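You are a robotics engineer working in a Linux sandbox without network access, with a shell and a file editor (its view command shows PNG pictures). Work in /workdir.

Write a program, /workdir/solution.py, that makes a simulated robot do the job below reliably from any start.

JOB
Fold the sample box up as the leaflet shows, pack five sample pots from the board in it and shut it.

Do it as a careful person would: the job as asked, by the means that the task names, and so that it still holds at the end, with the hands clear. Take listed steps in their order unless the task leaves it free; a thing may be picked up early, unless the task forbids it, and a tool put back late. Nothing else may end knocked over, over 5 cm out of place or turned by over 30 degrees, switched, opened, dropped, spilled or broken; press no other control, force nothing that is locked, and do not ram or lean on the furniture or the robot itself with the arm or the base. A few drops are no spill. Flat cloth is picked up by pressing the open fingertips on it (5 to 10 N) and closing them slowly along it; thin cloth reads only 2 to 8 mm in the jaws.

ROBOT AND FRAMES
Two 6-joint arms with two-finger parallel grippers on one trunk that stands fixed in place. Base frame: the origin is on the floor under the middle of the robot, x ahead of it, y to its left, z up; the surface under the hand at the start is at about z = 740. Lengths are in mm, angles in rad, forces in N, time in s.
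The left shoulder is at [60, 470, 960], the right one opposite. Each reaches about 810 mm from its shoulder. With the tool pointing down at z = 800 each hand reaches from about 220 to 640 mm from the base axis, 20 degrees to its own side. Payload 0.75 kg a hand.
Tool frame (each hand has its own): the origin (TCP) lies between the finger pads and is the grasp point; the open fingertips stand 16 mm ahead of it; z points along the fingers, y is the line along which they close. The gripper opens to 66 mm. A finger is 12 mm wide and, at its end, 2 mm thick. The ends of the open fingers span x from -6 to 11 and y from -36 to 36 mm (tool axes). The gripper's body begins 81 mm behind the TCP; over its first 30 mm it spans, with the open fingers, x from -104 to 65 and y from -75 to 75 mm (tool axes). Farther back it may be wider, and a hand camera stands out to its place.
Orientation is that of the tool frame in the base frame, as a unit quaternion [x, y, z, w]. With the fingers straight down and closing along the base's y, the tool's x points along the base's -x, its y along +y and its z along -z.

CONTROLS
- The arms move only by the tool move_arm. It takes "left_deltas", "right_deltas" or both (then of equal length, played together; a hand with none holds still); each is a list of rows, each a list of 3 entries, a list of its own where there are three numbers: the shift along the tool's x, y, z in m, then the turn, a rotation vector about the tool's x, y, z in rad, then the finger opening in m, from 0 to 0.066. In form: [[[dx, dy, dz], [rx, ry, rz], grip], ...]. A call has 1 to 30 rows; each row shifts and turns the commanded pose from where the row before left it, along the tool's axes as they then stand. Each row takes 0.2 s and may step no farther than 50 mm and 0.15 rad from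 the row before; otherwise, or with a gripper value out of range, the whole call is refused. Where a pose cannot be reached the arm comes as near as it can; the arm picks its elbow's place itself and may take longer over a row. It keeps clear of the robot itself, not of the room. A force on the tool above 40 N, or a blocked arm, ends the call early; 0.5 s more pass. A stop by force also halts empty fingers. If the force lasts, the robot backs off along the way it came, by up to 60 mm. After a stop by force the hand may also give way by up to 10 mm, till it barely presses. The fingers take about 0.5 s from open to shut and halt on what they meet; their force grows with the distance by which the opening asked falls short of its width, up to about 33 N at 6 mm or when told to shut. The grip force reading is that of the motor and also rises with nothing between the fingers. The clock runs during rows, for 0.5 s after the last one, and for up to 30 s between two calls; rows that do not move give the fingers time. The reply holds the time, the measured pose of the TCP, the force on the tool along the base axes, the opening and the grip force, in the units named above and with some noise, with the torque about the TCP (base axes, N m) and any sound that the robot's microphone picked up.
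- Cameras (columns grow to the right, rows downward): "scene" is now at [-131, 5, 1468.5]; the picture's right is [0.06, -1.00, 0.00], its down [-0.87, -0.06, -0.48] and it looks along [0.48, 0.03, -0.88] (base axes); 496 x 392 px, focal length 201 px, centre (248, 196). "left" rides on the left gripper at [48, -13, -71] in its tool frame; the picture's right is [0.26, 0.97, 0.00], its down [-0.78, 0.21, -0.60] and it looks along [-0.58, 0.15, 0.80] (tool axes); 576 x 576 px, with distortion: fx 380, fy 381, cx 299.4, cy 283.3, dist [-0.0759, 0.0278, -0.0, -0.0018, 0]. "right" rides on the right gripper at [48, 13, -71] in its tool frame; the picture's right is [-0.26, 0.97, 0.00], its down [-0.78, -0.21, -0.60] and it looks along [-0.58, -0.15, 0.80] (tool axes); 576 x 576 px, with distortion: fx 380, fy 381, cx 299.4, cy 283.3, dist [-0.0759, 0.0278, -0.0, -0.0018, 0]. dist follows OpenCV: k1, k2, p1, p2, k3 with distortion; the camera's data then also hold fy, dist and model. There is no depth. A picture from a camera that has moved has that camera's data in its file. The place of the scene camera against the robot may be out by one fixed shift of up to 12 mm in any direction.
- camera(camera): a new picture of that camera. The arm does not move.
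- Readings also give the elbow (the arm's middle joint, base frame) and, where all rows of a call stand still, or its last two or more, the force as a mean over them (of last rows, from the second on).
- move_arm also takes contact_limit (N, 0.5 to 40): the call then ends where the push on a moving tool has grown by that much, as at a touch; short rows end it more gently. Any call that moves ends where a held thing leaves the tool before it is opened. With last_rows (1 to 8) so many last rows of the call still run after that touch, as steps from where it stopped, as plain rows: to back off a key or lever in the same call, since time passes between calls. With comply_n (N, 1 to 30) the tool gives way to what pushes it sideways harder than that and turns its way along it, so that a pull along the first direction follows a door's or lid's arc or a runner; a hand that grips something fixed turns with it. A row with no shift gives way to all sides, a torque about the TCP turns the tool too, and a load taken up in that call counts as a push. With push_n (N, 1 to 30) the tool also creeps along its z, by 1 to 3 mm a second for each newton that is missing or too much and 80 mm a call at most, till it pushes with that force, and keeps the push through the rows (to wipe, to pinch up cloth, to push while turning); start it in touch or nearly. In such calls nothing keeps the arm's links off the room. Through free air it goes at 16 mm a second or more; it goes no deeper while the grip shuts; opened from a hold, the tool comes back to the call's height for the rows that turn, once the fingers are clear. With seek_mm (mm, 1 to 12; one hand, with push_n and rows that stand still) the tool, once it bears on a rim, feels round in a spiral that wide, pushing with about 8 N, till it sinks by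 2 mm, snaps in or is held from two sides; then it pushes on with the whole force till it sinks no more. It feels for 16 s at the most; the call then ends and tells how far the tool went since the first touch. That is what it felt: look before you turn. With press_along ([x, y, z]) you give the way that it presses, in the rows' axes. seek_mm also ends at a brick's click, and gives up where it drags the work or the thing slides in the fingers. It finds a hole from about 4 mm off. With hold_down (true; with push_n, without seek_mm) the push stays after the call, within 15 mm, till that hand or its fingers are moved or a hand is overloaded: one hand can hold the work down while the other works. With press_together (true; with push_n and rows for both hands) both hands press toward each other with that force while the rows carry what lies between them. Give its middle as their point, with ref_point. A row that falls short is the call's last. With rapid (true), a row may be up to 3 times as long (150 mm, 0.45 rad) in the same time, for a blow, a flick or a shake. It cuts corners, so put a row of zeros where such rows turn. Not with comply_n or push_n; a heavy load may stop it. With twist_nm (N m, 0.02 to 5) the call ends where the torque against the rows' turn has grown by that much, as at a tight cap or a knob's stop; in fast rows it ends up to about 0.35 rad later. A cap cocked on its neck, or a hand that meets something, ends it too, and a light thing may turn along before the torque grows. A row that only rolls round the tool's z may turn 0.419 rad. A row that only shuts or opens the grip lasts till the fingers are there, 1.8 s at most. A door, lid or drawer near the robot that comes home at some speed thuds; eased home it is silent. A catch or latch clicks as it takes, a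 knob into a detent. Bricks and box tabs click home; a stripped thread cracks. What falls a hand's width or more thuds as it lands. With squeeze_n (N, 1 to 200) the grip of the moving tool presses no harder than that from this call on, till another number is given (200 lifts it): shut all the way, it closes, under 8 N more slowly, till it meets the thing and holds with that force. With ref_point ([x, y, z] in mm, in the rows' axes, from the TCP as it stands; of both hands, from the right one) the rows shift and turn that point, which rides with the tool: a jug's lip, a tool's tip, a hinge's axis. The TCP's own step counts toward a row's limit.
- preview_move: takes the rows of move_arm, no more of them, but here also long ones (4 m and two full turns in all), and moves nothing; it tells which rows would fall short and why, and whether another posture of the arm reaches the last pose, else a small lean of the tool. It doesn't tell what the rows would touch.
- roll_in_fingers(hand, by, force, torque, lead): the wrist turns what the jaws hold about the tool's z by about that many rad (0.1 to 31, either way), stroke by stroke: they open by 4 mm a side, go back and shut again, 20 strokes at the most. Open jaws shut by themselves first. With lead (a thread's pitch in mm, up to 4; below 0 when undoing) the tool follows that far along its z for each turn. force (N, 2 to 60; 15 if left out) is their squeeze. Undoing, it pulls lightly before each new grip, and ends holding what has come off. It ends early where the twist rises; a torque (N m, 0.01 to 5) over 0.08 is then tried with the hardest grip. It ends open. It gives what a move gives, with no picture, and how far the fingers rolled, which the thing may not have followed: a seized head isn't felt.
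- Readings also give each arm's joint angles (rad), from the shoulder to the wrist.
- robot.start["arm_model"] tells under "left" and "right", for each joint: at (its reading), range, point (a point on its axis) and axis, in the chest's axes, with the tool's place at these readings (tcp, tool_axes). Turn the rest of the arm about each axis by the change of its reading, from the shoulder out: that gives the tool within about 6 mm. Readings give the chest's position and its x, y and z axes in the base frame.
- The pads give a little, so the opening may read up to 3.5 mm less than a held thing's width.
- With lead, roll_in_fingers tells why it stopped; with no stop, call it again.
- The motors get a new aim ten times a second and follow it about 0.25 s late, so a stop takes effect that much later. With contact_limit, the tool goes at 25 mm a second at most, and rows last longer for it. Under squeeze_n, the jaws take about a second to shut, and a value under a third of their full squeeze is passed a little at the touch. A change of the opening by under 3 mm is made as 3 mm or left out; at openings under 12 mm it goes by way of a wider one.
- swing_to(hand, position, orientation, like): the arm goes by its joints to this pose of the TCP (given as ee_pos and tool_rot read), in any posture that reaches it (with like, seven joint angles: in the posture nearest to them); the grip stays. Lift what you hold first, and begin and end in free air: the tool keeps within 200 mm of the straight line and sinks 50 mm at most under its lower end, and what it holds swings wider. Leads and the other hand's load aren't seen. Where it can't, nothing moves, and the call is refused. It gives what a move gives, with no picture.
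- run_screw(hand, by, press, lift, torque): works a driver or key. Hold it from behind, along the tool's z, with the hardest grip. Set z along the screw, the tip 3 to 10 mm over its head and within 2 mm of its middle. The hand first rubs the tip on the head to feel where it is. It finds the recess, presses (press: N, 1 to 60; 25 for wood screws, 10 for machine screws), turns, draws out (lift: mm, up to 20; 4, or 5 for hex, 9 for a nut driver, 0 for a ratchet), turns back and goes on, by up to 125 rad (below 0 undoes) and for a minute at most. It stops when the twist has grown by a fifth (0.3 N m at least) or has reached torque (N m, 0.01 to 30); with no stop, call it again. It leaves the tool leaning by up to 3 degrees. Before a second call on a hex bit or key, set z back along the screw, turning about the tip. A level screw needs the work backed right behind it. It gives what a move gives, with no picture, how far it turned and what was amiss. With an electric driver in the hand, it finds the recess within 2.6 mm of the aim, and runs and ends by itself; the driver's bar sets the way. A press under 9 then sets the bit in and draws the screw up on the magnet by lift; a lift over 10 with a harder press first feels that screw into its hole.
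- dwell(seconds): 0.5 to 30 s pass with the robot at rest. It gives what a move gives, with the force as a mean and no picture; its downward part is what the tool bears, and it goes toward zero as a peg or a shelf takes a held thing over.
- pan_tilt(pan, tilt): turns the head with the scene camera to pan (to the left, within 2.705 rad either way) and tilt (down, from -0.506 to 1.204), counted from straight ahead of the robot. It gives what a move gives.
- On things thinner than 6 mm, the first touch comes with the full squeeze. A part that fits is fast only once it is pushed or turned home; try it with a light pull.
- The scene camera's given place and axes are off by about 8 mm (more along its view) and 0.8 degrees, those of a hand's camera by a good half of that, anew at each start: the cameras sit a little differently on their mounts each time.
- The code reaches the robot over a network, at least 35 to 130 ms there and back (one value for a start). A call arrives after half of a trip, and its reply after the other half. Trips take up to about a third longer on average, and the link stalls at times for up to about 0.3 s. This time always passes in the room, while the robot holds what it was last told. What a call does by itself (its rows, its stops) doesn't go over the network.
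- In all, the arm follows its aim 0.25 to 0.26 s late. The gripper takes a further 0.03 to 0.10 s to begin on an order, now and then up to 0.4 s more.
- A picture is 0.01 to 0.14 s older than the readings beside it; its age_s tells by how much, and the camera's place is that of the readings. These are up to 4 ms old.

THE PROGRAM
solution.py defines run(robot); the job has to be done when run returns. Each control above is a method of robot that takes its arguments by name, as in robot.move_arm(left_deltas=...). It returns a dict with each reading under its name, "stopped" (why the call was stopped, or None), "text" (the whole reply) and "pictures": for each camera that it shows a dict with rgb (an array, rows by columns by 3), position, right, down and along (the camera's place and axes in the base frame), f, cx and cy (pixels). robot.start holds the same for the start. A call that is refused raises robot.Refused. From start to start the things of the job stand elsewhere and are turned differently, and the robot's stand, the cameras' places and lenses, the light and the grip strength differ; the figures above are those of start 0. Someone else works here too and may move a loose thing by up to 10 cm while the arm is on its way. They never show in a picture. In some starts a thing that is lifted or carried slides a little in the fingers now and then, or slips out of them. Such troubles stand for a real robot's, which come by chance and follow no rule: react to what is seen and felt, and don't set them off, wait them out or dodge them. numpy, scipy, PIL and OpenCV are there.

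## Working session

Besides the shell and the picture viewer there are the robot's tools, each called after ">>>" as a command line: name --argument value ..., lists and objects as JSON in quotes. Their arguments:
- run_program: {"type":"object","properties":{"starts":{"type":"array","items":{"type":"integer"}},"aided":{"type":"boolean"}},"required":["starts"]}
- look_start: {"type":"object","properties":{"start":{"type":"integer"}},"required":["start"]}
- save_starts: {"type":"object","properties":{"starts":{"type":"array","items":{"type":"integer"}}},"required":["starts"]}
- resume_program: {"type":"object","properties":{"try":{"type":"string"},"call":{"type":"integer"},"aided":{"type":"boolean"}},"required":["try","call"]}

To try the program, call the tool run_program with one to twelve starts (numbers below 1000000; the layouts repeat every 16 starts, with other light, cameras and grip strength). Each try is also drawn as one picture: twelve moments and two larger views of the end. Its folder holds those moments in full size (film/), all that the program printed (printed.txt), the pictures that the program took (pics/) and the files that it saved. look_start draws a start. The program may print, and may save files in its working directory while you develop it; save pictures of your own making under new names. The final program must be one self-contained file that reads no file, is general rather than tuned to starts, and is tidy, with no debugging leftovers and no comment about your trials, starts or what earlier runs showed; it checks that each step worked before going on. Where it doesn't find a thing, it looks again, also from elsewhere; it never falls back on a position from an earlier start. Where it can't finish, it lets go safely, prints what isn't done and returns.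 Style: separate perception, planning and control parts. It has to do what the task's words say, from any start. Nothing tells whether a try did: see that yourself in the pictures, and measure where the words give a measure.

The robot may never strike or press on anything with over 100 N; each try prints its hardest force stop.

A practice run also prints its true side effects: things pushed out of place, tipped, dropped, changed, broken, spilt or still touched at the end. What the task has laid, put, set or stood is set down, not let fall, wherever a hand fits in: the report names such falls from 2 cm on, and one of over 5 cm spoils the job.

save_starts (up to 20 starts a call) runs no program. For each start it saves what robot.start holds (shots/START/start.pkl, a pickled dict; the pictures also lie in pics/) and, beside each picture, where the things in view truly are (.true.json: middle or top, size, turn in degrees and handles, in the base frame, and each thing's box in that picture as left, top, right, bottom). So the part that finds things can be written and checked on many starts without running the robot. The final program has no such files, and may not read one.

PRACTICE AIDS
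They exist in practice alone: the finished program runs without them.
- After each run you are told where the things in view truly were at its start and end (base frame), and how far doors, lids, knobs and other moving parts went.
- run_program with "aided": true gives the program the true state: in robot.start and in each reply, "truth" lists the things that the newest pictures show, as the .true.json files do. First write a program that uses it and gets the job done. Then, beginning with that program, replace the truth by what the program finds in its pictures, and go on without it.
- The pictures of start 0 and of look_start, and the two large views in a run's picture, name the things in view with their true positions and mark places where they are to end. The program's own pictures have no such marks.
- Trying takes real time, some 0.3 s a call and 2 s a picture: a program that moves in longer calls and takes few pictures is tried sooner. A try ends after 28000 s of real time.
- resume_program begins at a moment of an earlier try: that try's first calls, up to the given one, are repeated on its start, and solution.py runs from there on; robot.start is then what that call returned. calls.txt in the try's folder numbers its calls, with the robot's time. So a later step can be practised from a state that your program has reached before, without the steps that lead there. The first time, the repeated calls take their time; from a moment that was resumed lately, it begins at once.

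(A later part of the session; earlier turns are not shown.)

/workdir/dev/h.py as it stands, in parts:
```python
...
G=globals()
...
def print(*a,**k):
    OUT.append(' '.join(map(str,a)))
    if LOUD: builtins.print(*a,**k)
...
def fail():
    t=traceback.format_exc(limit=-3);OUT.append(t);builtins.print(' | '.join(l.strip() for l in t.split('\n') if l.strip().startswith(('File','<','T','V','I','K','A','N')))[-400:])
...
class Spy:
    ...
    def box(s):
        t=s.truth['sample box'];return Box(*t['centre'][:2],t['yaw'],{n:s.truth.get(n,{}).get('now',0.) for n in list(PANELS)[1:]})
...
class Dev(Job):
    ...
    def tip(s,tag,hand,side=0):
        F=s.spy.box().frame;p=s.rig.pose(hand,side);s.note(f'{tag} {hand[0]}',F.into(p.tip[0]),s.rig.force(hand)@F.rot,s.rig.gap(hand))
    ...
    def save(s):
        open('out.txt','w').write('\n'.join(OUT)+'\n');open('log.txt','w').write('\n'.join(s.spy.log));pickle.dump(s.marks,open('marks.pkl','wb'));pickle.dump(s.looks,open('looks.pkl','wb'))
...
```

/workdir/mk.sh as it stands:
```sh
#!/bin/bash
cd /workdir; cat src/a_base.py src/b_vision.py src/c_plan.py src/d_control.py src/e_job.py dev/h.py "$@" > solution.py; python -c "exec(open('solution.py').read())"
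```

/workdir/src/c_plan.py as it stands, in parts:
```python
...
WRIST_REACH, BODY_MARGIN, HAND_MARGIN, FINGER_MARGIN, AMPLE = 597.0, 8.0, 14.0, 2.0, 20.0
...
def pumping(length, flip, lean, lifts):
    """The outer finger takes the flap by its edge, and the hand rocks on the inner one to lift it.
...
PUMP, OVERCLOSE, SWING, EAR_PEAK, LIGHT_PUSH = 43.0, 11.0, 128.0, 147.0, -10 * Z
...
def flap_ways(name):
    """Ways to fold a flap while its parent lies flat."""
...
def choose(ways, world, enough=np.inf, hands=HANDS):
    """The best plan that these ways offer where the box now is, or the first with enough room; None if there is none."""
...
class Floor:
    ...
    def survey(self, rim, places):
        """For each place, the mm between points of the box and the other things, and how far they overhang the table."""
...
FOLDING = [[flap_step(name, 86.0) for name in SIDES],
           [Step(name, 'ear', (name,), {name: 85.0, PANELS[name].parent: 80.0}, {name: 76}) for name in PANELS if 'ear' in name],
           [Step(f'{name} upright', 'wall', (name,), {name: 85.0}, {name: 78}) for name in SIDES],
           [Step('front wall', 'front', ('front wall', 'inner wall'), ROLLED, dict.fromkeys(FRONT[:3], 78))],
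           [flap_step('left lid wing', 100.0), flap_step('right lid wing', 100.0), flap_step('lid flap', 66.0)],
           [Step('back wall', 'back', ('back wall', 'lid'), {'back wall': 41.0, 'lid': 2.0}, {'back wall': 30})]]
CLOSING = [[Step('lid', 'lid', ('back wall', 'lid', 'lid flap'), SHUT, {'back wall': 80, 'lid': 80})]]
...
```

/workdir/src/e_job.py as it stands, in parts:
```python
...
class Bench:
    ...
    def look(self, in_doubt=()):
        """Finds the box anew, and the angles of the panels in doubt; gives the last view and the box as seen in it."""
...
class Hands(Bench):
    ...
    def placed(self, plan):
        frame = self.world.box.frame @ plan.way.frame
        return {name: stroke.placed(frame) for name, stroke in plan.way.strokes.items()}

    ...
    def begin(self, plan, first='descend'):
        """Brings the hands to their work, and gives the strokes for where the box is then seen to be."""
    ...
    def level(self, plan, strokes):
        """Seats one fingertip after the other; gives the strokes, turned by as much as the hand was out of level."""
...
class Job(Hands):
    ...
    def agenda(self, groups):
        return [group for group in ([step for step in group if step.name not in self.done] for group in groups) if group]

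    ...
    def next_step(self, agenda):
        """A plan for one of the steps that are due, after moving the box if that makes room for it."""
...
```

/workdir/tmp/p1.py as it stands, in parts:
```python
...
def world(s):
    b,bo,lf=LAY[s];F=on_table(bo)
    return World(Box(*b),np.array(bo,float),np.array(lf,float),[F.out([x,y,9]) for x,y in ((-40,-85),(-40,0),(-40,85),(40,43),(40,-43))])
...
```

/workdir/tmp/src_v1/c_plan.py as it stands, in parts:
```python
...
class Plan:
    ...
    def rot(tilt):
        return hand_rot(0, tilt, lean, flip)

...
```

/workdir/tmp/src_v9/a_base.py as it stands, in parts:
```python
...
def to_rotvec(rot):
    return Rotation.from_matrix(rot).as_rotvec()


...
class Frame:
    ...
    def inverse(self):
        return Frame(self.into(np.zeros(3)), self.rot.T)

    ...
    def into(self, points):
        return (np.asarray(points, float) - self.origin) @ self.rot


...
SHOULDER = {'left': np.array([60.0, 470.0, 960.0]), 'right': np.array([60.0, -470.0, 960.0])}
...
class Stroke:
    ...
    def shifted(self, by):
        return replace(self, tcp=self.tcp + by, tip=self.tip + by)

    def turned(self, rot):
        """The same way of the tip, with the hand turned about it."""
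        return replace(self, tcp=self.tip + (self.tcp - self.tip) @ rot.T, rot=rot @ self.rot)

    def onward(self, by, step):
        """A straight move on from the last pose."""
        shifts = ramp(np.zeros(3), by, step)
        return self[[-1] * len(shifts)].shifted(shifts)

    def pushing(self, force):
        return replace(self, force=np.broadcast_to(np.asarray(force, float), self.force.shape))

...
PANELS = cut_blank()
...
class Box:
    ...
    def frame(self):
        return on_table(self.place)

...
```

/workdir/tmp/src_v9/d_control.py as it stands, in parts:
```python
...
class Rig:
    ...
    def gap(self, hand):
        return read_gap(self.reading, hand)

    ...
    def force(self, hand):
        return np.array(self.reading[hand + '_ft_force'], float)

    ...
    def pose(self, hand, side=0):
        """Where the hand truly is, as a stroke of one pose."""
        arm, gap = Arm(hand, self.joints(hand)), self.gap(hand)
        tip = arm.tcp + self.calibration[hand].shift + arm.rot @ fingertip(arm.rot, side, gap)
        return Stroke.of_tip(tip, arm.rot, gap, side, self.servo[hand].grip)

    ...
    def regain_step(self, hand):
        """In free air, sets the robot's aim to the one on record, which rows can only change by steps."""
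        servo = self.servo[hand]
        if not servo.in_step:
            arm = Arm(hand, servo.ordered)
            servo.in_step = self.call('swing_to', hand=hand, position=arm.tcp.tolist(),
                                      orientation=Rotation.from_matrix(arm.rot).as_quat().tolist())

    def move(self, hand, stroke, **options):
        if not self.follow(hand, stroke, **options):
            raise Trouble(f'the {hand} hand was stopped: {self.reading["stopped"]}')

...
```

```bash
cd /workdir && diff <(sed -n '/^def level_tilt/,/^def forking/p' tmp/src_v9/c_plan.py) <(sed -n '/^def level_tilt/,/^def forking/p' src/c_plan.py); grep -n "^SEAT_ROCK\|^PUMP\|^FLAP_LIFTS" tmp/src_v8/c_plan.py tmp/src_v9/c_plan.py src/c_plan.py; diff <(sed -n '/def level/,/def fold_ear/p' tmp/src_v9/e_job.py) <(sed -n '/def level/,/def fold_ear/p' src/e_job.py); for r in runs/089*; do echo $r; grep -h "rock\|^== before" $r/out.txt | cut -c1-100 | head -12; done
```

```text
16c16
< def pumping(length, flip, lean):
---
> def pumping(length, flip, lean, lifts):
21c21
<     for number, start in enumerate(FLAP_LIFTS):
---
>     for number, start in enumerate(lifts):
tmp/src_v8/c_plan.py:206:SEAT_ROCK, SEAT_PUSH, SEAT_LEVER, TIP_CLEAR = 2.2, 12.0, 56.0, 0.4
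tmp/src_v8/c_plan.py:207:PUMP, OVERCLOSE, SWING, EAR_PEAK, LIGHT_PUSH = 43.0, 11.0, 128.0, 147.0, -10 * Z
tmp/src_v8/c_plan.py:210:FLAP_LIFTS, HEM_LIFTS, HEM_TILT = (0, 17), (0, 10, 18, 24, 28, 31, 33, 35), 40.0
tmp/src_v9/c_plan.py:205:SEAT_ROCK, SEAT_PUSH, SEAT_LEVER, TIP_CLEAR, BEHIND = 2.2, 12.0, 56.0, 0.25, 5.0
tmp/src_v9/c_plan.py:206:PUMP, OVERCLOSE, SWING, EAR_PEAK, LIGHT_PUSH = 43.0, 11.0, 128.0, 147.0, -10 * Z
tmp/src_v9/c_plan.py:209:FLAP_LIFTS, HEM_TILT, HEM_ANCHOR = (0, 17), 40.0, 8.0
src/c_plan.py:205:SEAT_ROCK, SEAT_PUSH, SEAT_LEVER, TIP_CLEAR, BEHIND = 2.2, 12.0, 56.0, 0.25, 7.0
src/c_plan.py:206:PUMP, OVERCLOSE, SWING, EAR_PEAK, LIGHT_PUSH = 43.0, 11.0, 128.0, 147.0, -10 * Z
src/c_plan.py:209:FLAP_LIFTS = (0, 17)
27a28
>         lifts = sum(name.startswith('pinch') for name in strokes)
29c30
<         for number in range(np.searchsorted([*FLAP_LIFTS[1:], FLAP_LIFTS[-1] + 14], angle + 3), len(FLAP_LIFTS)):
---
>         for number in range(np.searchsorted([*FLAP_LIFTS[1:], FLAP_LIFTS[-1] + 14], angle + 3), lifts):
53,77d53
< 
<     def fold_hem(self, plan, step):
<         rig, hand = self.rig, plan.hand
<         strokes = self.begin(plan)
<         rig.move(hand, strokes['descend'])
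<         rig.press(hand, strokes['anchor'], 18)
<         rig.move(hand, strokes['close'], squeeze_n=15)
<         self.expect(hand, 9, JAMMED, 'the fingers do not close in on the wall top')
<         rig.move(hand, strokes['first hem'])
<         self.note('first hem', rig.gap(hand))
<         rig.move(hand, strokes['draw'], squeeze_n=30)
<         rig.wait(2)
<         self.note('drawn', rig.gap(hand))
<         for turns in range(1, 5):
<             rig.move(hand, strokes['ease'] + strokes['shut'])
<             self.note('shut', rig.gap(hand))
<             rig.move(hand, strokes['hem'])
<             rig.wait(3)
<             gap = rig.gap(hand)
<             self.note('hem', gap)
<             if turns > 1 and gap < HEMMED[1]:
<                 break
<         rig.move(hand, strokes['ease'] + strokes['leave'])
<         if gap < HEMMED[0]:
<             raise Trouble('the wall top has not come along')
runs/089_start0
runs/089_start1
== before left side call 48 t 124 350,187,-100 
   rock -1.6 -6.3 | 350,187,-100 LS:40
   rock -4.2 -4.1 | 350,187,-100 LS:60
== before right side call 88 t 228 409,165,-145 LS:87
   rock -2.0 -6.1 | 409,165,-145 RS:40
   rock -4.9 -4.5 | 409,165,-144 RS:60
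== before right front ear call 117 t 300 412,169,-144 
== before right back ear call 139 t 357 417,161,-145 
== before left front ear call 161 t 417 414,167,-148 
== before left back ear call 184 t 482 405,168,-145 
== before wall top call 207 t 546 405,176,-147 
   rock -2.5 -6.6 | 405,176,-147 WT:22 IW:20
runs/089_start12
== before left side call 36 t 97 336,204,-102 
   rock -2.6 -6.5 | 336,204,-101 LS:40
   rock -4.4 -3.6 | 336,205,-101 LS:58
== before right side call 76 t 203 449,361,169 LS:86
   rock -2.9 -6.1 | 449,361,169 RS:41
   rock -3.7 -3.8 | 448,361,170 RS:60
== before right front ear call 107 t 291 454,358,170 
== before right back ear call 140 t 377 444,340,164 
== before left front ear call 163 t 444 439,343,163 
== before left back ear call 185 t 501 438,323,169 
== before wall top call 208 t 565 444,336,163 
   rock -2.8 -6.8 | 444,336,163 WT:26 IW:15
runs/089_start4
runs/089_start6
== before left side call 49 t 126 390,337,-67 
   rock -0.2 -6.5 | 390,337,-67 LS:40
   rock -4.8 -4.2 | 391,336,-67 LS:60
== before right side call 79 t 207 394,334,-67 
   rock -0.5 -10.7 | 394,333,-67 RS:5
   rock -3.0 -6.5 | 393,336,-67 RS:45
   rock -4.1 -5.6 | 393,337,-68 RS:64
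== before right front ear call 112 t 299 389,336,-67 
== before right back ear call 144 t 375 415,341,-78 
== before left back ear call 168 t 446 406,331,-77 
== before left front ear call 190 t 502 391,330,-81 
== before wall top call 225 t 597 441,282,103 RS:85
runs/089_start9
== before right side call 49 t 132 312,256,-72 
   rock -0.6 -13.3 | 311,259,-72 RS:7
   rock -8.6 -7.2 | 310,260,-73 RS:43
   rock -5.4 -5.4 | 311,260,-73 RS:64
== before left side call 102 t 284 424,297,103 RS:85
   rock -1.9 -11.3 | 423,299,103 LS:8
   rock -7.4 -6.5 | 423,299,103 LS:47
   rock -6.3 -5.7 | 423,298,103 LS:64
== before right front ear call 136 t 380 421,295,103 
== before left front ear call 158 t 436 408,293,100 
== before left back ear call 181 t 498 398,286,101 
== before right back ear call 203 t 553 415,291,96 
```

```bash
cd /workdir && for s in 8 9 12; do echo "=== $s"; grep -h "rock\|^== before\|TROUB\|STOP" runs/099_start$s/out.txt | cut -c1-120 ; done
```

```text
=== 8
== before right side call 48 t 130 288,225,-64 
   rock -9.8 -10.1 | 286,232,-66 
   rock -9.8 -10.3 | 288,233,-66 
   TROUBLE the edge keeps slipping off the finger | 286,237,-67 
== before left side call 86 t 225 376,131,-63 
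   rock -3.2 -13.9 | 378,129,-63 LS:5
   rock -11.5 -11.2 | 384,127,-60 LS:3
   TROUBLE the edge keeps slipping off the finger | 385,126,-60 LS:5
== before left side' call 111 t 281 386,126,-60 
   rock -2.7 -8.8 | 387,123,-60 LS:44
   rock -9.8 -10.1 | 388,123,-60 LS:56
   TROUBLE the edge keeps slipping off the finger | 388,122,-60 LS:27
== before left side'' call 136 t 338 388,122,-60 
== before right side' call 167 t 418 422,324,-140 LS:87
   rock -2.5 -13.6 | 424,325,-141 RS:4
   rock -9.5 -7.7 | 422,323,-141 RS:43
   rock -5.4 -4.8 | 420,322,-141 RS:62
== before right front ear call 200 t 503 422,327,-141 
   STOP 209 dwell stopped (left hand): the force on the tool passed its limit at 40 N (the readings are from
   STOP 210 move_arm stopped in row 4 (left hand): the force on the tool passed its limit at 40 N (the readings
   TROUBLE the left hand was stopped: stopped in row 4 (left hand): the force on the tool passed its limit at 40 N (the 
== before right back ear call 222 t 549 432,324,-142 
== before right front ear' call 244 t 610 425,333,-143 
== before left front ear call 267 t 672 430,321,-145 
== before left back ear call 290 t 736 436,307,-141 
== before right side upright call 313 t 808 436,316,-142 
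== before left side upright call 322 t 828 438,318,-143 
== before front wall call 341 t 871 314,225,168 LS:87
   rock -0.1 -8.0 | 314,226,168 WT:15 IW:26
   STOP 368 move_arm stopped in row 6 (left hand): the force on the tool passed its limit at 40 N (the readings
   TROUBLE the left hand was stopped: stopped in row 6 (left hand): the force on the tool passed its limit at 40 N (the 
== before front wall' call 394 t 1007 329,221,148 
== before right lid wing call 431 t 1102 507,207,44 
   rock -7.8 -11.1 | 507,206,44 
   rock -7.5 -13.1 | 506,205,44 
   TROUBLE the edge keeps slipping off the finger | 505,203,44 
== before right lid wing' call 457 t 1161 505,203,44 
   rock -6.7 -12.8 | 505,202,45 RLW:4
   rock -8.4 -6.5 | 504,201,46 RLW:39
   rock -2.7 -2.0 | 505,202,46 RLW:60
== before lid flap call 490 t 1260 508,205,45 
   rock 0.4 -5.4 | 507,206,45 LF:38
   rock -1.1 -0.7 | 510,203,45 LF:59
== before left lid wing call 514 t 1324 515,204,46 
   rock -3.8 -6.0 | 514,203,46 LLW:37
   rock -1.0 -2.0 | 517,205,45 LLW:59
== before back wall call 555 t 1434 321,167,-14 
== before pots call 579 t 1498 322,166,-15 
   TROUBLE the box is not where it was | 322,166,-15 
=== 9
== before right side call 49 t 132 311,256,-71 
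   rock -7.4 -11.0 | 310,262,-72 RS:3
   rock -10.0 -10.1 | 311,263,-73 
   TROUBLE the edge keeps slipping off the finger | 310,267,-74 
== before right side' call 88 t 220 313,256,-73 
   rock -9.0 -8.5 | 314,259,-74 RS:42
   rock -9.7 -9.7 | 314,258,-74 RS:53
   TROUBLE the edge keeps slipping off the finger | 313,261,-75 RS:26
== before right side'' call 113 t 276 313,261,-75 
== before left side call 145 t 355 400,301,-116 RS:86
   rock 1.5 -11.7 | 400,300,-116 LS:2
   rock -4.9 -8.5 | 400,300,-115 LS:40
   TROUBLE the edge keeps slipping off the finger | 397,297,-115 LS:17
== before left side' call 171 t 410 398,297,-115 
   rock -2.6 -9.1 | 397,296,-115 LS:60
   rock -11.3 -10.4 | 397,295,-115 LS:63
   TROUBLE the edge keeps slipping off the finger | 397,295,-115 LS:34
== before left side'' call 198 t 474 397,295,-115 
== before right back ear call 220 t 531 388,292,-115 
== before left back ear call 242 t 588 380,290,-116 
== before left front ear call 265 t 650 372,295,-116 
== before right front ear call 297 t 728 447,151,-136 LS:87
== before left side upright call 319 t 785 445,143,-136 
== before right side upright call 327 t 800 443,136,-135 
== before front wall call 346 t 846 355,153,114 LS:87
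   STOP 360 move_arm stopped in row 23 (left hand): the held thing left the tool; the commanded pose is now the
   rock -1.7 -14.2 | 355,154,114 RFE:97 IW:2
   rock -9.1 -11.7 | 355,154,114 
   TROUBLE the edge keeps slipping off the finger | 355,154,114 RFE:84
== before front wall' call 394 t 960 345,176,119 LS:87
   rock -0.7 -10.1 | 345,177,119 WT:12 IW:30
   rock -9.1 -9.4 | 345,177,119 IW:40
   TROUBLE the edge keeps slipping off the finger | 345,177,119 WT:0 IW:17
== before front wall'' call 427 t 1044 344,177,119 
== before right lid wing call 471 t 1171 523,283,54 
   rock -2.2 -6.2 | 524,283,54 RLW:37
   rock -1.8 -1.2 | 522,282,55 RLW:57
== before left lid wing call 500 t 1252 525,290,55 
   rock 0.7 -11.3 | 526,291,54 LLW:11
   STOP 512 move_arm stopped in row 6 (left hand): the force on the tool passed its limit at 44 N (the readings
   TROUBLE the left hand was stopped: stopped in row 6 (left hand): the force on the tool passed its limit at 44 N (the 
    or self.pump(plan.hand, pinch.turned(lower), rock.turned(lower), ease, 18)):
=== 12
== before left side call 38 t 102 336,204,-102 
   rock -3.4 -11.9 | 336,203,-101 LS:6
   rock -9.2 -7.9 | 336,203,-101 LS:44
   rock -5.4 -5.5 | 335,204,-101 LS:64
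== before right side call 81 t 217 470,286,-131 LS:86
   rock -1.4 -10.7 | 469,285,-131 
   rock -3.4 -10.7 | 470,286,-132 
   TROUBLE the edge keeps slipping off the finger | 471,287,-132 
== before right side' call 107 t 272 471,287,-132 
   rock -2.4 -9.9 | 472,287,-132 RS:2
   rock -8.2 -7.7 | 472,287,-132 RS:40
   rock -4.0 -4.0 | 473,287,-133 RS:60
== before right front ear call 141 t 363 471,291,-132 
== before right back ear call 163 t 420 478,280,-134 
== before left front ear call 185 t 478 475,281,-140 
== before left back ear call 207 t 537 484,269,-133 
== before left side upright call 230 t 601 479,275,-136 
== before right side upright call 238 t 616 476,272,-136 
== before front wall call 259 t 673 321,210,159 LS:86
   rock -4.1 -9.0 | 320,207,160 WT:11 IW:29
   rock -7.8 -9.3 | 320,206,160 IW:40
   TROUBLE the edge keeps slipping off the finger | 320,206,160 WT:0 IW:18
== before front wall' call 301 t 773 331,219,150 LS:86
== before left lid wing call 345 t 899 598,103,66 
   rock -8.2 -6.3 | 597,103,66 LLW:36
   rock -1.4 -1.5 | 598,104,66 LLW:59
== before right lid wing call 375 t 982 597,104,67 
   rock -0.5 -12.3 | 598,104,67 RLW:8
   rock -7.9 -6.3 | 598,104,68 RLW:44
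   rock -3.4 -3.1 | 597,103,68 RLW:63
== before lid flap call 410 t 1080 592,101,67 
   rock -5.1 -5.2 | 590,102,67 LF:38
   rock -1.1 -0.0 | 592,102,67 LF:56
== before back wall call 447 t 1182 344,145,-33 
== before pots call 470 t 1246 343,147,-32 
== before pots' call 597 t 1525 343,147,-32 
== before lid call 597 t 1525 343,147,-32 
```

```bash
cd /workdir && cat dev/x9.py; ls runs | tail -32 | tr '\n' ' '; sed -n '/^def seating/,/^def forking/p' tmp/src_v8/c_plan.py; sed -n '/def level/,/def fold_flap/p' tmp/src_v8/e_job.py
```

```text
ALL=[]
def run(robot):
    j=Dev(robot);rig=j.rig;j.quiet=True
    try:
        j.survey();rng=np.random.default_rng(int(abs(j.world.box.x)))
        for name in ('left side','right lid wing','lid flap','right side','left lid wing','inner wall'):
            if name=='inner wall': FLAP_PEAKS[name]=88
            plan=choose(flap_ways(name),j.world,AMPLE-5)
            if not plan or plan.merit<2: continue
            hand=plan.hand;L=PANELS[name].length
            r0=plan.way.strokes['outer seat'].rot[0];flip=int(np.sign(r0[0,1]));lean=float(np.round(np.degrees(np.arcsin(-r0[1,2]))))
            st0=j.begin(plan);st=j.level(plan,st0);R=st['outer seat'].rot[0]@st0['outer seat'].rot[0].T
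            F=j.world.box.frame@plan.way.frame;ax=F.rot[:,1];t0=j.spy.box().frame@plan.way.frame
            def ang(): return round(j.spy.truth[name]['now']+(j.spy.truth['wall top']['now'] if name=='inner wall' else 0),1)
            out=[]
            def trial(c,sq,P=20,behind=5):
                G['TIP_CLEAR']=c;s=pumping(L,(0,),flip,lean,behind)
                now=j.spy.box().frame@plan.way.frame;Fn=F@t0.inverse()@now;x0=now.origin
                pinch,rock=(s[k].pushing(-P*Z).placed(Fn).turned(R) for k in ('pinch 0','rock 0'));rock=rock[:12];g0=pinch.gap[-1]
                try:
                    rig.move(hand,pinch[[0,0]].pushing(0).shifted(4*Z)+pinch[[0,0]].pushing(-8*Z)+pinch,squeeze_n=sq);g1=rig.gap(hand)-g0;f=np.linalg.norm(rig.force(hand))
                    rig.move(hand,rock);g2=rig.gap(hand)-g0;an=ang()
                    rig.move(hand,replace(rock[[10,8,6]],grip=np.array([g0-9,g0+3,66.])).pushing(LIGHT_PUSH)+pinch[[0,0]].pushing(0).shifted(4*Z))
                except Trouble:
                    g1=g2=an=f=-99;rig.move(hand,pinch[[0,0]].pushing(0).shifted(4*Z)+pinch[[0,0]].pushing(0).shifted(40*Z));rig.regain_step(hand)
                out.append((c,sq,P,g1,g2,an,f,(F.rot.T@((j.spy.box().frame@plan.way.frame).origin-x0))[0]))
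            T=[(.4,11),(.4,14),(.4,17),(1.,14),(1.,17),(.4,14,16),(.4,17,16),(-.1,14,17)]
            for k in rng.permutation(len(T)): trial(*T[k])
            ALL.extend((name,)+o for o in out)
            print('##',name,hand,flip,lean,'rest',ang())
            for o in sorted(out,key=lambda o:(o[2],o[1],-o[0])): print('   c %4.1f sq %d P %d gap %5.1f %5.1f ang %4.1f F %2.0f moved %4.1f'%o)
            now=rig.pose(hand);rig.move(hand,now.onward(70*Z,20));j.look()
    except Exception: fail()
    finally: j.save();pickle.dump(ALL,open('all.pkl','wb'))
088_start9 089_start0 089_start1 089_start12 089_start4 089_start6 089_start9 090_start1 090_start12 090_start6 090_start9 091_start1 091_start12 091_start6 091_start9 092_start0 092_start12 092_start4 092_start6 092_start9 093_start0 094_start0 095_start1 096_start1 097_start1 098_start1 099_start0 099_start12 099_start4 099_start6 099_start8 099_start9 def seating(flip, lean, beyond=6.0, behind=5.0):
    """One finger comes down on the table beyond a flap's edge, and the hand rocks onto the other, behind the crease."""
    outer = vectors(behind - FULL_GAP, 0, 0)
    rots = hand_rot(0, level_tilt(FULL_GAP) + np.array([-SEAT_ROCK, 0, SEAT_ROCK, SEAT_ROCK]), lean, flip)
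    above = np.r_[vectors(-beyond, 0, [75, 45, 22, 12, 7]), ramp([-beyond, 0, 7], 7 * Z, 4)]
    return {'descend': Stroke.of_tip(outer + above, rots[0], FULL_GAP, -flip),
            'outer seat': Stroke.of_tip(outer, rots[0], FULL_GAP, -flip),
            'inner seat': Stroke.of_tip(vectors(behind, 0, CARD), rots[1:], FULL_GAP, flip, force=-SEAT_PUSH * Z)}


def pumping(length, starts, flip, lean, behind=5.0):
    """The outer finger takes the flap by its edge, and the hand rocks on the inner one to lift it.

    The flap keeps a part of each lift, so that the next one, from the next of these angles, takes it higher."""
    push, strokes = -20 * Z, {}
    for number, start in enumerate(starts):
        anchor = vectors(2 if number else behind, 0, CARD)
        to_edge = on_flap(length, start + np.r_[np.linspace(0, 2.1, 8), 2.8, 4, ramp(4, PUMP, 4)], -CARD / 2) - anchor
        slopes, width = np.degrees(np.arctan2(to_edge[:, 2], -to_edge[:, 0])), np.linalg.norm(to_edge, axis=1)
        tilts = slopes - slopes[0] + level_tilt(width[0], TIP_CLEAR + start / 15)
        gaps = width * cosd(slopes - tilts)
        closing = np.r_[FULL_GAP, ramp(FULL_GAP, gaps[0], 5), [gaps[0]] * 3]
        opening = np.minimum(gaps[-1] + 3 + 5 * np.arange(9), FULL_GAP)
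        strokes[f'pinch {number}'] = Stroke.of_tip(
            anchor, hand_rot(0, level_tilt(closing, TIP_CLEAR + start / 15), lean, flip), closing, flip,
            np.where(closing > gaps[0], closing, gaps[0] - OVERCLOSE), push)
        rock = Stroke.of_tip(anchor, hand_rot(0, tilts[1:], lean, flip), gaps[1:], flip, gaps[1:] - OVERCLOSE, push)
        ease = Stroke.of_tip(anchor, hand_rot(0, np.linspace(tilts[-1], 2, 9), lean, flip), opening, flip)
        strokes.update({f'rock {number}': rock, f'ease {number}': (rock[[-1, -1]] + ease).pushing(LIGHT_PUSH)})
    return strokes


def forking(length, flip, lean):
    def level(self, plan, strokes):
        """Seats one fingertip after the other; gives the strokes, turned by as much as the hand was out of level."""
        rig, hand = self.rig, plan.hand
        axis = (self.world.box.frame @ plan.way.frame).rot[:, 1]
        rig.move(hand, strokes['descend'])
        for _ in range(3):
            rig.press(hand, strokes['outer seat'], SEAT_PUSH)
            bias = -rig.touch(hand, strokes['inner seat']) / SEAT_LEVER
            self.note('seat', np.degrees(bias))
            strokes = {name: stroke.turned(from_rotvec(bias * axis)) for name, stroke in strokes.items()}
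            if abs(np.degrees(bias)) < SEAT_ROCK / 2:
                return strokes
        raise Trouble('the fingers do not come to stand level')

    def pump(self, hand, pinch, rock, ease, squeeze):
        """One lift of a flap; tells whether its edge stayed on the finger."""
        self.rig.move(hand, pinch, squeeze_n=squeeze)
        pinched = self.rig.gap(hand)
        self.rig.move(hand, rock)
        self.rig.wait(1.5)
        held = self.rig.gap(hand) > rock.grip[-1] + 2.5
        self.note('rock', pinched - pinch.gap[-1], self.rig.gap(hand) - rock.gap[-1])
        self.rig.move(hand, ease)
        return held

    def prise(self, plan, strokes, angle):
        """Lifts a flap off the table, from the angle that it has."""
        rig, hand, lifts = self.rig, plan.hand, plan.way.lifts
        axis = (self.world.box.frame @ plan.way.frame).rot[:, 1]
        for number in range(np.searchsorted([*lifts[1:], lifts[-1] + 14], angle + 3), len(lifts)):
            pinch, rock, ease = (strokes[f'{name} {number}'] for name in ('pinch', 'rock', 'ease'))
            if number > 2:
                rig.move(hand, pinch, squeeze_n=11)
                if rig.gap(hand) < pinch.grip[-1] + 4:
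                    return
                pinch = pinch[-1]
            if not self.pump(hand, pinch, rock, ease, 11) and not number:
                lower = from_rotvec(np.radians(-0.5) * axis)
                if not self.pump(hand, pinch.turned(lower), rock.turned(lower), ease, 16):
                    raise Trouble('the edge keeps slipping off the finger')

    def fold_flap(self, plan, step):
```

```bash
cd /workdir && for r in runs/090* runs/091*; do echo $r; cut -c1-130 $r/out.txt | grep -v "fit\|views\|survey" | head -24; done 2>/dev/null | head -120
```

```text
runs/090_start1
      52 move_arm l [333.6 257.9 761.7] F[ 4. -2. -2.] g65.9 6
      53 move_arm l [332.6 251.4 758.3] F[-6.  7. 33.] g56.6 11
      54 move_arm l [332.8 250.1 758.9] F[-0.  1.  2.] g51.1 12
   STOP 54 move_arm stopped in row 5 (left hand): the force on the tool passed its limit at 42 N (the readings
Traceback (most recent call last):
  File "solution.py", line 2661, in run
    for k in rng.permutation(len(T)): trial(*T[k])
                                      ~~~~~^^^^^^^
  File "solution.py", line 2657, in trial
    rig.move(hand,rock);g2=rig.gap(hand)-g0;an=ang()
    ~~~~~~~~^^^^^^^^^^^
  File "solution.py", line 1949, in move
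    raise Trouble(f'the {hand} hand was stopped: {self.reading["stopped"]}')
<run_path>.Trouble: the left hand was stopped: stopped in row 5 (left hand): the force on the tool passed its limit at 42 N (the r

runs/090_start12
      50 move_arm l [351.8 314.8 763.1] F[-7.  4. 26.] g52.0 12
      51 move_arm l [359.5 325.4 762.8] F[ 4. -2. -2.] g66.0 6
      52 move_arm l [358.3 324.1 758.9] F[-0.  0.  7.] g66.0 11
   STOP 52 move_arm stopped in row 5 (left hand): the force on the tool passed its limit at 40 N (the readings
Traceback (most recent call last):
  File "solution.py", line 2661, in run
    for k in rng.permutation(len(T)): trial(*T[k])
                                      ~~~~~^^^^^^^
  File "solution.py", line 2656, in trial
    rig.move(hand,pinch[[0,0]].pushing(0).shifted(4*Z)+pinch[[0,0]]+pinch,squeeze_n=sq);g1=rig.gap(hand)-g0
    ~~~~~~~~^^^^^^^^^^^^^^^^^^^^^^^^^^^^^^^^^^^^^^^^^^^^^^^^^^^^^^^^^^^^^^^^^^^^^^^^^^^
  File "solution.py", line 1949, in move
    raise Trouble(f'the {hand} hand was stopped: {self.reading["stopped"]}')
<run_path>.Trouble: the left hand was stopped: stopped in row 5 (left hand): the force on the tool passed its limit at 40 N (the r

runs/090_start6
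      43 move_arm l [314.6 351.7 759.2] F[-1.  2. 24.] g66.1 2
      44 move_arm l [316.3 352.2 758.8] F[-2.  1. 17.] g65.8 3
      45 move_arm l [310.8 352.7 757.8] F[ 1. -1.  3.] g65.5 11
   STOP 45 move_arm stopped in row 10 (left hand): the force on the tool passed its limit at 40 N (the reading
Traceback (most recent call last):
  File "solution.py", line 2661, in run
    for k in rng.permutation(len(T)): trial(*T[k])
                                      ~~~~~^^^^^^^
  File "solution.py", line 2656, in trial
    rig.move(hand,pinch[[0,0]].pushing(0).shifted(4*Z)+pinch[[0,0]]+pinch,squeeze_n=sq);g1=rig.gap(hand)-g0
    ~~~~~~~~^^^^^^^^^^^^^^^^^^^^^^^^^^^^^^^^^^^^^^^^^^^^^^^^^^^^^^^^^^^^^^^^^^^^^^^^^^^
  File "solution.py", line 1949, in move
    raise Trouble(f'the {hand} hand was stopped: {self.reading["stopped"]}')
<run_path>.Trouble: the left hand was stopped: stopped in row 10 (left hand): the force on the tool passed its limit at 40 N (the 

runs/090_start9
      49 move_arm l [480.9 338.5 762.3] F[-10.   4.  27.] g43.5 12
      50 move_arm l [476.7 351.8 760. ] F[ 5. -3. -2.] g65.9 5
      51 move_arm l [482.2 348.7 758.3] F[ 0.  1. -0.] g65.9 13
   STOP 51 move_arm stopped in row 11 (left hand): the force on the tool passed its limit at 41 N (the reading
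Traceback (most recent call last):
  File "solution.py", line 2661, in run
    for k in rng.permutation(len(T)): trial(*T[k])
                                      ~~~~~^^^^^^^
  File "solution.py", line 2656, in trial
    rig.move(hand,pinch[[0,0]].pushing(0).shifted(4*Z)+pinch[[0,0]]+pinch,squeeze_n=sq);g1=rig.gap(hand)-g0
    ~~~~~~~~^^^^^^^^^^^^^^^^^^^^^^^^^^^^^^^^^^^^^^^^^^^^^^^^^^^^^^^^^^^^^^^^^^^^^^^^^^^
  File "solution.py", line 1949, in move
    raise Trouble(f'the {hand} hand was stopped: {self.reading["stopped"]}')
<run_path>.Trouble: the left hand was stopped: stopped in row 11 (left hand): the force on the tool passed its limit at 41 N (the 

runs/091_start1
      45 move_arm l [332.  256.4 765.8] F[-7.  5. 28.] g51.9 12
      46 move_arm l [332.9 264.5 761.9] F[ 3. -3. -3.] g65.9 6
      47 move_arm l [332.6 262.  759.2] F[0. 1. 2.] g65.9 11
   STOP 47 move_arm stopped in row 5 (left hand): the force on the tool passed its limit at 40 N (the readings
## left side left -1 -0.0 rest 4.5
   c  0.4 sq 14 P 16 gap  -1.8  -2.3 ang 19.4 F 31 moved  2.0
   c  0.4 sq 17 P 16 gap  -2.2  -2.7 ang 16.1 F 27 moved  1.8
   c -0.1 sq 14 P 17 gap  -2.0  -2.5 ang 17.4 F 31 moved  3.0
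   c  0.4 sq 11 P 20 gap  -2.7  -3.5 ang 17.5 F 31 moved  3.0
   c  1.0 sq 14 P 20 gap -99.0 -99.0 ang -99.0 F -99 moved  0.0
   c  0.4 sq 14 P 20 gap  -2.3  -2.9 ang 16.4 F 31 moved  3.0
   c  1.0 sq 17 P 20 gap  -2.0  -2.5 ang 15.6 F 32 moved  5.0
   c  0.4 sq 17 P 20 gap  -1.0  -2.2 ang 19.1 F 35 moved  1.8
runs/091_start12
## left side left -1 -0.0 rest 6.7
   c  0.4 sq 14 P 16 gap  -0.9  -1.6 ang 21.0 F 26 moved  1.8
   c  0.4 sq 17 P 16 gap  -3.2  -3.9 ang 21.1 F 26 moved  5.6
   c -0.1 sq 14 P 17 gap  -2.9  -3.4 ang 19.0 F 28 moved  1.8
   c  0.4 sq 11 P 20 gap  -2.2  -2.9 ang 18.0 F 30 moved  1.8
   c  1.0 sq 14 P 20 gap  -2.9  -3.4 ang 19.7 F 30 moved  2.8
   c  0.4 sq 14 P 20 gap  -2.6  -3.2 ang 18.1 F 33 moved  2.8
   c  1.0 sq 17 P 20 gap  -0.6  -1.4 ang 15.9 F 30 moved  5.1
   c  0.4 sq 17 P 20 gap  -3.2  -3.6 ang 16.2 F 29 moved  6.9
## left lid wing left -1 -12.0 rest 0.6
   c  0.4 sq 14 P 16 gap  -5.2  -5.7 ang 14.7 F 23 moved  1.7
   c  0.4 sq 17 P 16 gap  -5.2  -5.7 ang 14.5 F 23 moved  1.5
   c -0.1 sq 14 P 17 gap  -0.7  -1.2 ang 15.6 F 24 moved  0.6
   c  0.4 sq 11 P 20 gap  -6.7 -10.2 ang  0.0 F 22 moved  6.2
   c  1.0 sq 14 P 20 gap  -6.9 -11.5 ang  0.0 F 22 moved  6.1
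   c  0.4 sq 14 P 20 gap  -7.5  -7.5 ang 13.5 F 23 moved  5.1
   c  1.0 sq 17 P 20 gap  -5.9  -7.9 ang 14.4 F 25 moved  6.8
   c  0.4 sq 17 P 20 gap  -5.5  -5.9 ang 15.3 F 27 moved  3.8
runs/091_start6
## left side left -1 12.0 rest 1.0
   c  0.4 sq 14 P 16 gap  -3.6  -7.2 ang 14.8 F 25 moved  3.6
   c  0.4 sq 17 P 16 gap  -6.8  -8.6 ang 15.6 F 18 moved  3.7
   c -0.1 sq 14 P 17 gap  -4.4  -8.6 ang 15.2 F 23 moved  3.1
   c  0.4 sq 11 P 20 gap  -4.0  -4.7 ang 15.3 F 28 moved  1.3
   c  1.0 sq 14 P 20 gap  -5.8  -7.5 ang 15.4 F 25 moved  1.3
   c  0.4 sq 14 P 20 gap  -7.2  -7.5 ang 14.7 F 23 moved  0.9
   c  1.0 sq 17 P 20 gap  -6.1  -7.2 ang 14.6 F 29 moved  4.0
   c  0.4 sq 17 P 20 gap  -5.1  -7.5 ang 15.2 F 28 moved  2.2
## left lid wing left -1 -12.0 rest 0.5
   c  0.4 sq 14 P 16 gap  -3.4  -3.8 ang 14.5 F 21 moved  4.6
   c  0.4 sq 17 P 16 gap  -0.9  -1.7 ang 15.4 F 23 moved  1.3
   c -0.1 sq 14 P 17 gap  -2.7  -3.4 ang 14.7 F 25 moved  5.0
   c  0.4 sq 11 P 20 gap  -1.3  -1.7 ang 15.2 F 26 moved  5.1
   c  1.0 sq 14 P 20 gap  -3.1 -12.2 ang  0.1 F 27 moved  5.0
   c  0.4 sq 14 P 20 gap  -5.9  -6.2 ang 13.6 F 27 moved  5.9
   c  1.0 sq 17 P 20 gap  -4.1  -4.5 ang 14.5 F 28 moved  4.7
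   c  0.4 sq 17 P 20 gap  -4.5  -5.2 ang 14.2 F 25 moved  4.9
runs/091_start9
## left lid wing left -1 -0.0 rest 3.8
   c  0.4 sq 14 P 16 gap  -0.9  -1.5 ang 18.4 F 26 moved  6.5
   c  0.4 sq 17 P 16 gap  -1.2  -1.8 ang 15.0 F 26 moved  6.8
```

```bash
cd /workdir && sed -n 50,62p runs/099_start0/log.txt; echo; sed -n 87,98p runs/099_start0/log.txt; echo; sed -n 53,63p runs/099_start4/log.txt; echo;  sed -n 96,106p runs/099_start6/log.txt; echo;  sed -n 53,66p runs/099_start6/log.txt; echo; sed -n 41,52p runs/089_start12/log.txt; for r in runs/092*; do echo $r; cut -c1-130 $r/out.txt | grep  "##\| c " ; done 2>/dev/null | head -70
```

```text
50 camera  0
51 move_arm l [456.5 225.7 765.3] F[ 5. -2. -3.] g65.7 7
52 move_arm l [456.9 225.7 761.1] F[-7.  3. 12.] g65.0 4
53 move_arm l [457.3 225.7 761. ] F[-9.  4. 20.] g64.4 2
54 move_arm l [456.3 227.2 760.3] F[ 4. -3.  8.] g65.7 3
55 move_arm l [453.9 229.1 760. ] F[ 6. -3.  9.] g46.9 6
56 move_arm l [441.7 237.2 771.2] F[ 4. -2.  6.] g43.9 24
57 dwell  0
58 move_arm l [456.3 226.3 762. ] F[-4.  1. 16.] g66.0 15
59 move_arm l [451.5 227.9 759.1] F[ 2. -2. 13.] g46.2 6
60 move_arm l [439.3 236.  770.8] F[ 2. -1.  7.] g42.9 23
61 dwell  0
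62 move_arm l [456.6 228.3 761.5] F[-6.  3. 19.] g66.0 15

87 camera  0
88 move_arm l [434.3 227.1 763.8] F[ 4. -4. -3.] g66.0 7
89 move_arm l [433.9 226.3 759. ] F[-2.  2. 11.] g65.7 4
90 move_arm l [434.2 226.1 758.9] F[-5.  4. 19.] g65.3 2
91 move_arm l [432.8 226.2 758.8] F[ 3. -3.  9.] g66.0 3
92 move_arm l [429.6 226.9 758.1] F[ 4. -2.  8.] g47.5 6
93 move_arm l [416.8 237.9 769.2] F[ 3. -2.  6.] g42.6 23
94 dwell  0
95 move_arm l [430.7 225.  760.1] F[-6.  4. 18.] g66.0 15
96 move_arm l [428.8 225.3 758. ] F[ 3. -2.  9.] g45.9 6
97 move_arm l [416.6 236.3 769.5] F[ 4. -3.  5.] g44.2 23
98 dwell  0

53 move_arm l [427.  193.  766.6] F[ 5. -3. -3.] g65.9 7
54 move_arm l [426.5 192.3 761.6] F[-0.  1.  9.] g65.4 4
55 move_arm l [426.8 192.4 761.5] F[-3.  3. 19.] g65.3 2
56 move_arm l [425.4 193.6 760.2] F[ 4. -2.  8.] g65.9 3
57 move_arm l [421.7 193.7 760. ] F[ 2. -2.  8.] g47.2 6
58 move_arm l [414.4 209.6 770. ] F[ 1. -2.  7.] g44.2 23
59 dwell  0
60 move_arm l [426.4 195.3 761.5] F[-4.  5. 17.] g65.9 15
61 move_arm l [421.5 194.  759.5] F[ 2. -3. 14.] g47.5 6
62 move_arm l [414.6 209.5 769.6] F[ 2. -2.  7.] g43.7 23
63 dwell  0

96 camera  0
97 move_arm l [428.9 192.6 762.9] F[ 4. -4. -2.] g65.8 7
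98 move_arm l [429.4 192.7 758.9] F[-0.  1. 11.] g65.5 4
99 move_arm l [429.5 192.8 758.8] F[-6.  4. 19.] g65.5 2
100 move_arm l [428.8 193.5 758.4] F[ 2. -2. 11.] g66.1 3
101 move_arm l [427.9 196.5 757.7] F[ 4. -3. 11.] g47.2 6
102 move_arm l [415.  203.7 768.4] F[ 2. -2. 10.] g43.0 23
103 dwell  0
104 move_arm l [430.3 193.6 759.3] F[-2.  1. 15.] g65.8 15
105 move_arm l [429.1 200.8 757.4] F[ 4. -1. 15.] g46.9 6
106 move_arm l [418.8 206.9 768.8] F[ 3.  0. 11.] g44.1 22

53 camera  0
54 move_arm l [339.7 441.6 763.4] F[-3.  0.  2.] g65.8 7
55 move_arm l [341.4 441.  758.4] F[-6.  2. 15.] g66.1 4
56 move_arm l [341.5 441.2 758.2] F[-7.  0. 29.] g65.8 2
57 move_arm l [342.8 441.4 758.6] F[-5.  1. 23.] g65.5 3
58 move_arm l [344.5 437.4 757.3] F[-2.  2. 26.] g54.2 6
59 move_arm l [356.4 425.7 773.7] F[-0.  1. 16.] g43.0 19
60 dwell  0
61 move_arm l [342.4 444.6 760.6] F[1. 4. 8.] g64.8 11
62 move_arm l [342.4 440.4 757.1] F[-3.  4. 19.] g47.9 7
63 move_arm l [354.3 430.6 775. ] F[-4.  4. 18.] g45.5 19
64 dwell  0
65 move_arm l [342.1 444.9 760.7] F[-0.  4. 10.] g65.1 11
66 move_arm l [343.9 437.1 757.8] F[-2. -1. 15.] g44.1 8

41 move_arm l [360.9 333.1 760.1] F[-2.  1.  1.] g66.0 4
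42 move_arm l [361.1 333.  759.7] F[-7.  4. 18.] g66.0 2
43 move_arm l [360.  330.8 759.6] F[-4.  3. 17.] g66.0 3
44 move_arm l [360.1 325.3 758.4] F[-7.  2. 25.] g51.8 7
45 move_arm l [348.7 309.  766. ] F[-2.  3. 22.] g47.2 19
46 dwell  0
47 move_arm l [360.3 331.6 761.3] F[3. 1. 8.] g65.5 11
48 move_arm l [359.5 326.7 759.4] F[-2.  3. 15.] g44.8 8
49 move_arm l [347.3 308.1 764.9] F[-2.  2. 23.] g44.0 19
50 dwell  0
51 move_arm l [361.  333.1 761.2] F[3. 1. 8.] g65.5 11
52 move_arm l [365.4 345.  764.7] F[-3.  1.  2.] g38.5 10
runs/092_start0
runs/092_start12
runs/092_start4
runs/092_start6
runs/092_start9
```

```bash
cd /workdir && cat > dev/x13.py <<'EOF'
ALL=[]
def run(robot):
    j=Dev(robot);rig=j.rig;j.quiet=True
    try:
        j.survey();rng=np.random.default_rng(int(abs(j.world.box.x)))
        j.next_step(j.agenda([*FOLDING,*CLOSING]));count=0
        for name in ('right side','left side','right lid wing','left lid wing','lid flap'):
            plan=choose(flap_ways(name),j.world,AMPLE-5)
            if not plan or plan.merit<2 or count>=2: continue
            count+=1
            hand=plan.hand;L=PANELS[name].length
            r0=plan.way.strokes['outer seat'].rot[0];flip=int(np.sign(r0[0,1]));lean=float(np.round(np.degrees(np.arcsin(-r0[1,2]))))
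            st0=j.begin(plan);st=j.level(plan,st0);R=st['outer seat'].rot[0]@st0['outer seat'].rot[0].T
            F=j.world.box.frame@plan.way.frame;ax=F.rot[:,1];t0=j.spy.box().frame@plan.way.frame
            def ang(): return round(j.spy.truth[name]['now'],1)
            def clear(Fn):
                o,i=(rig.pose(hand,s).tip[0] for s in (-flip,flip));bias=to_rotvec(R)@ax
                return o[2]-i[2]+3-bias*rig.gap(hand),Fn.into(i)[0],Fn.into(o)[0]+L
            out=[]
            def trial(c,sq,P=17):
                G['TIP_CLEAR']=c;s=pumping(L,flip,lean,(0,))
                now=j.spy.box().frame@plan.way.frame;Fn=F@t0.inverse()@now;x0=now.origin
                pinch,rock=(s[k].pushing(-P*Z).placed(Fn).turned(R) for k in ('pinch 0','rock 0'));rock=rock[:10];g0=pinch.gap[-1]
                up=s['ease 0'][-1].placed(Fn).turned(R)
                try:
                    rig.move(hand,up.pushing(0).shifted(4*Z)+up[[0,0]]+pinch[[0,0]]);c0=clear(Fn)
                    rig.move(hand,pinch,squeeze_n=sq);g1=rig.gap(hand)-g0;f=rig.force(hand)@F.rot
                    now=j.spy.box().frame@plan.way.frame;c1=clear(F@t0.inverse()@now);mv=(F.rot.T@(now.origin-x0))[0]
                    rig.move(hand,rock);g2=rig.gap(hand)-g0;an=ang()
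                    rig.move(hand,replace(rock[[9,8,6]],grip=np.array([g0-9,g0+3,66.])).pushing(LIGHT_PUSH)+up[[0,0]].pushing(0).shifted(4*Z))
                    out.append((c,sq,c0[0],*c1,g1,g2,an,f[0],f[2],mv))
                except Trouble:
                    rig.move(hand,pinch[[0,0]].pushing(0).shifted(4*Z)+pinch[[0,0]].pushing(0).shifted(40*Z));rig.regain_step(hand)
            T=[(c,sq) for c in (-.5,0,.5,1,1.5,2,2.5,3.2) for sq in (8,12,16)]
            for k in rng.permutation(len(T)): trial(*T[k])
            ALL.extend((name,)+o for o in out)
            d=F.rot.T@(F.origin-SHOULDER[hand])
            print('##',name,hand,flip,lean,'rest',ang(),'from shoulder',d[:2].round())
            for o in sorted(out,key=lambda o:(o[1],o[0])): print('   c %4.1f sq %2d | clear %4.1f %4.1f inner %4.1f outer %4.1f | gap %5.1f %5.1f ang %4.1f F %3.0f %2.0f moved %4.1f'%o)
            now=rig.pose(hand);rig.move(hand,now.onward(70*Z,20));j.look()
    except Exception: fail()
    finally: j.save();pickle.dump(ALL,open('all.pkl','wb'))
EOF
./mk.sh dev/x13.py
```

```text
(no output)
```

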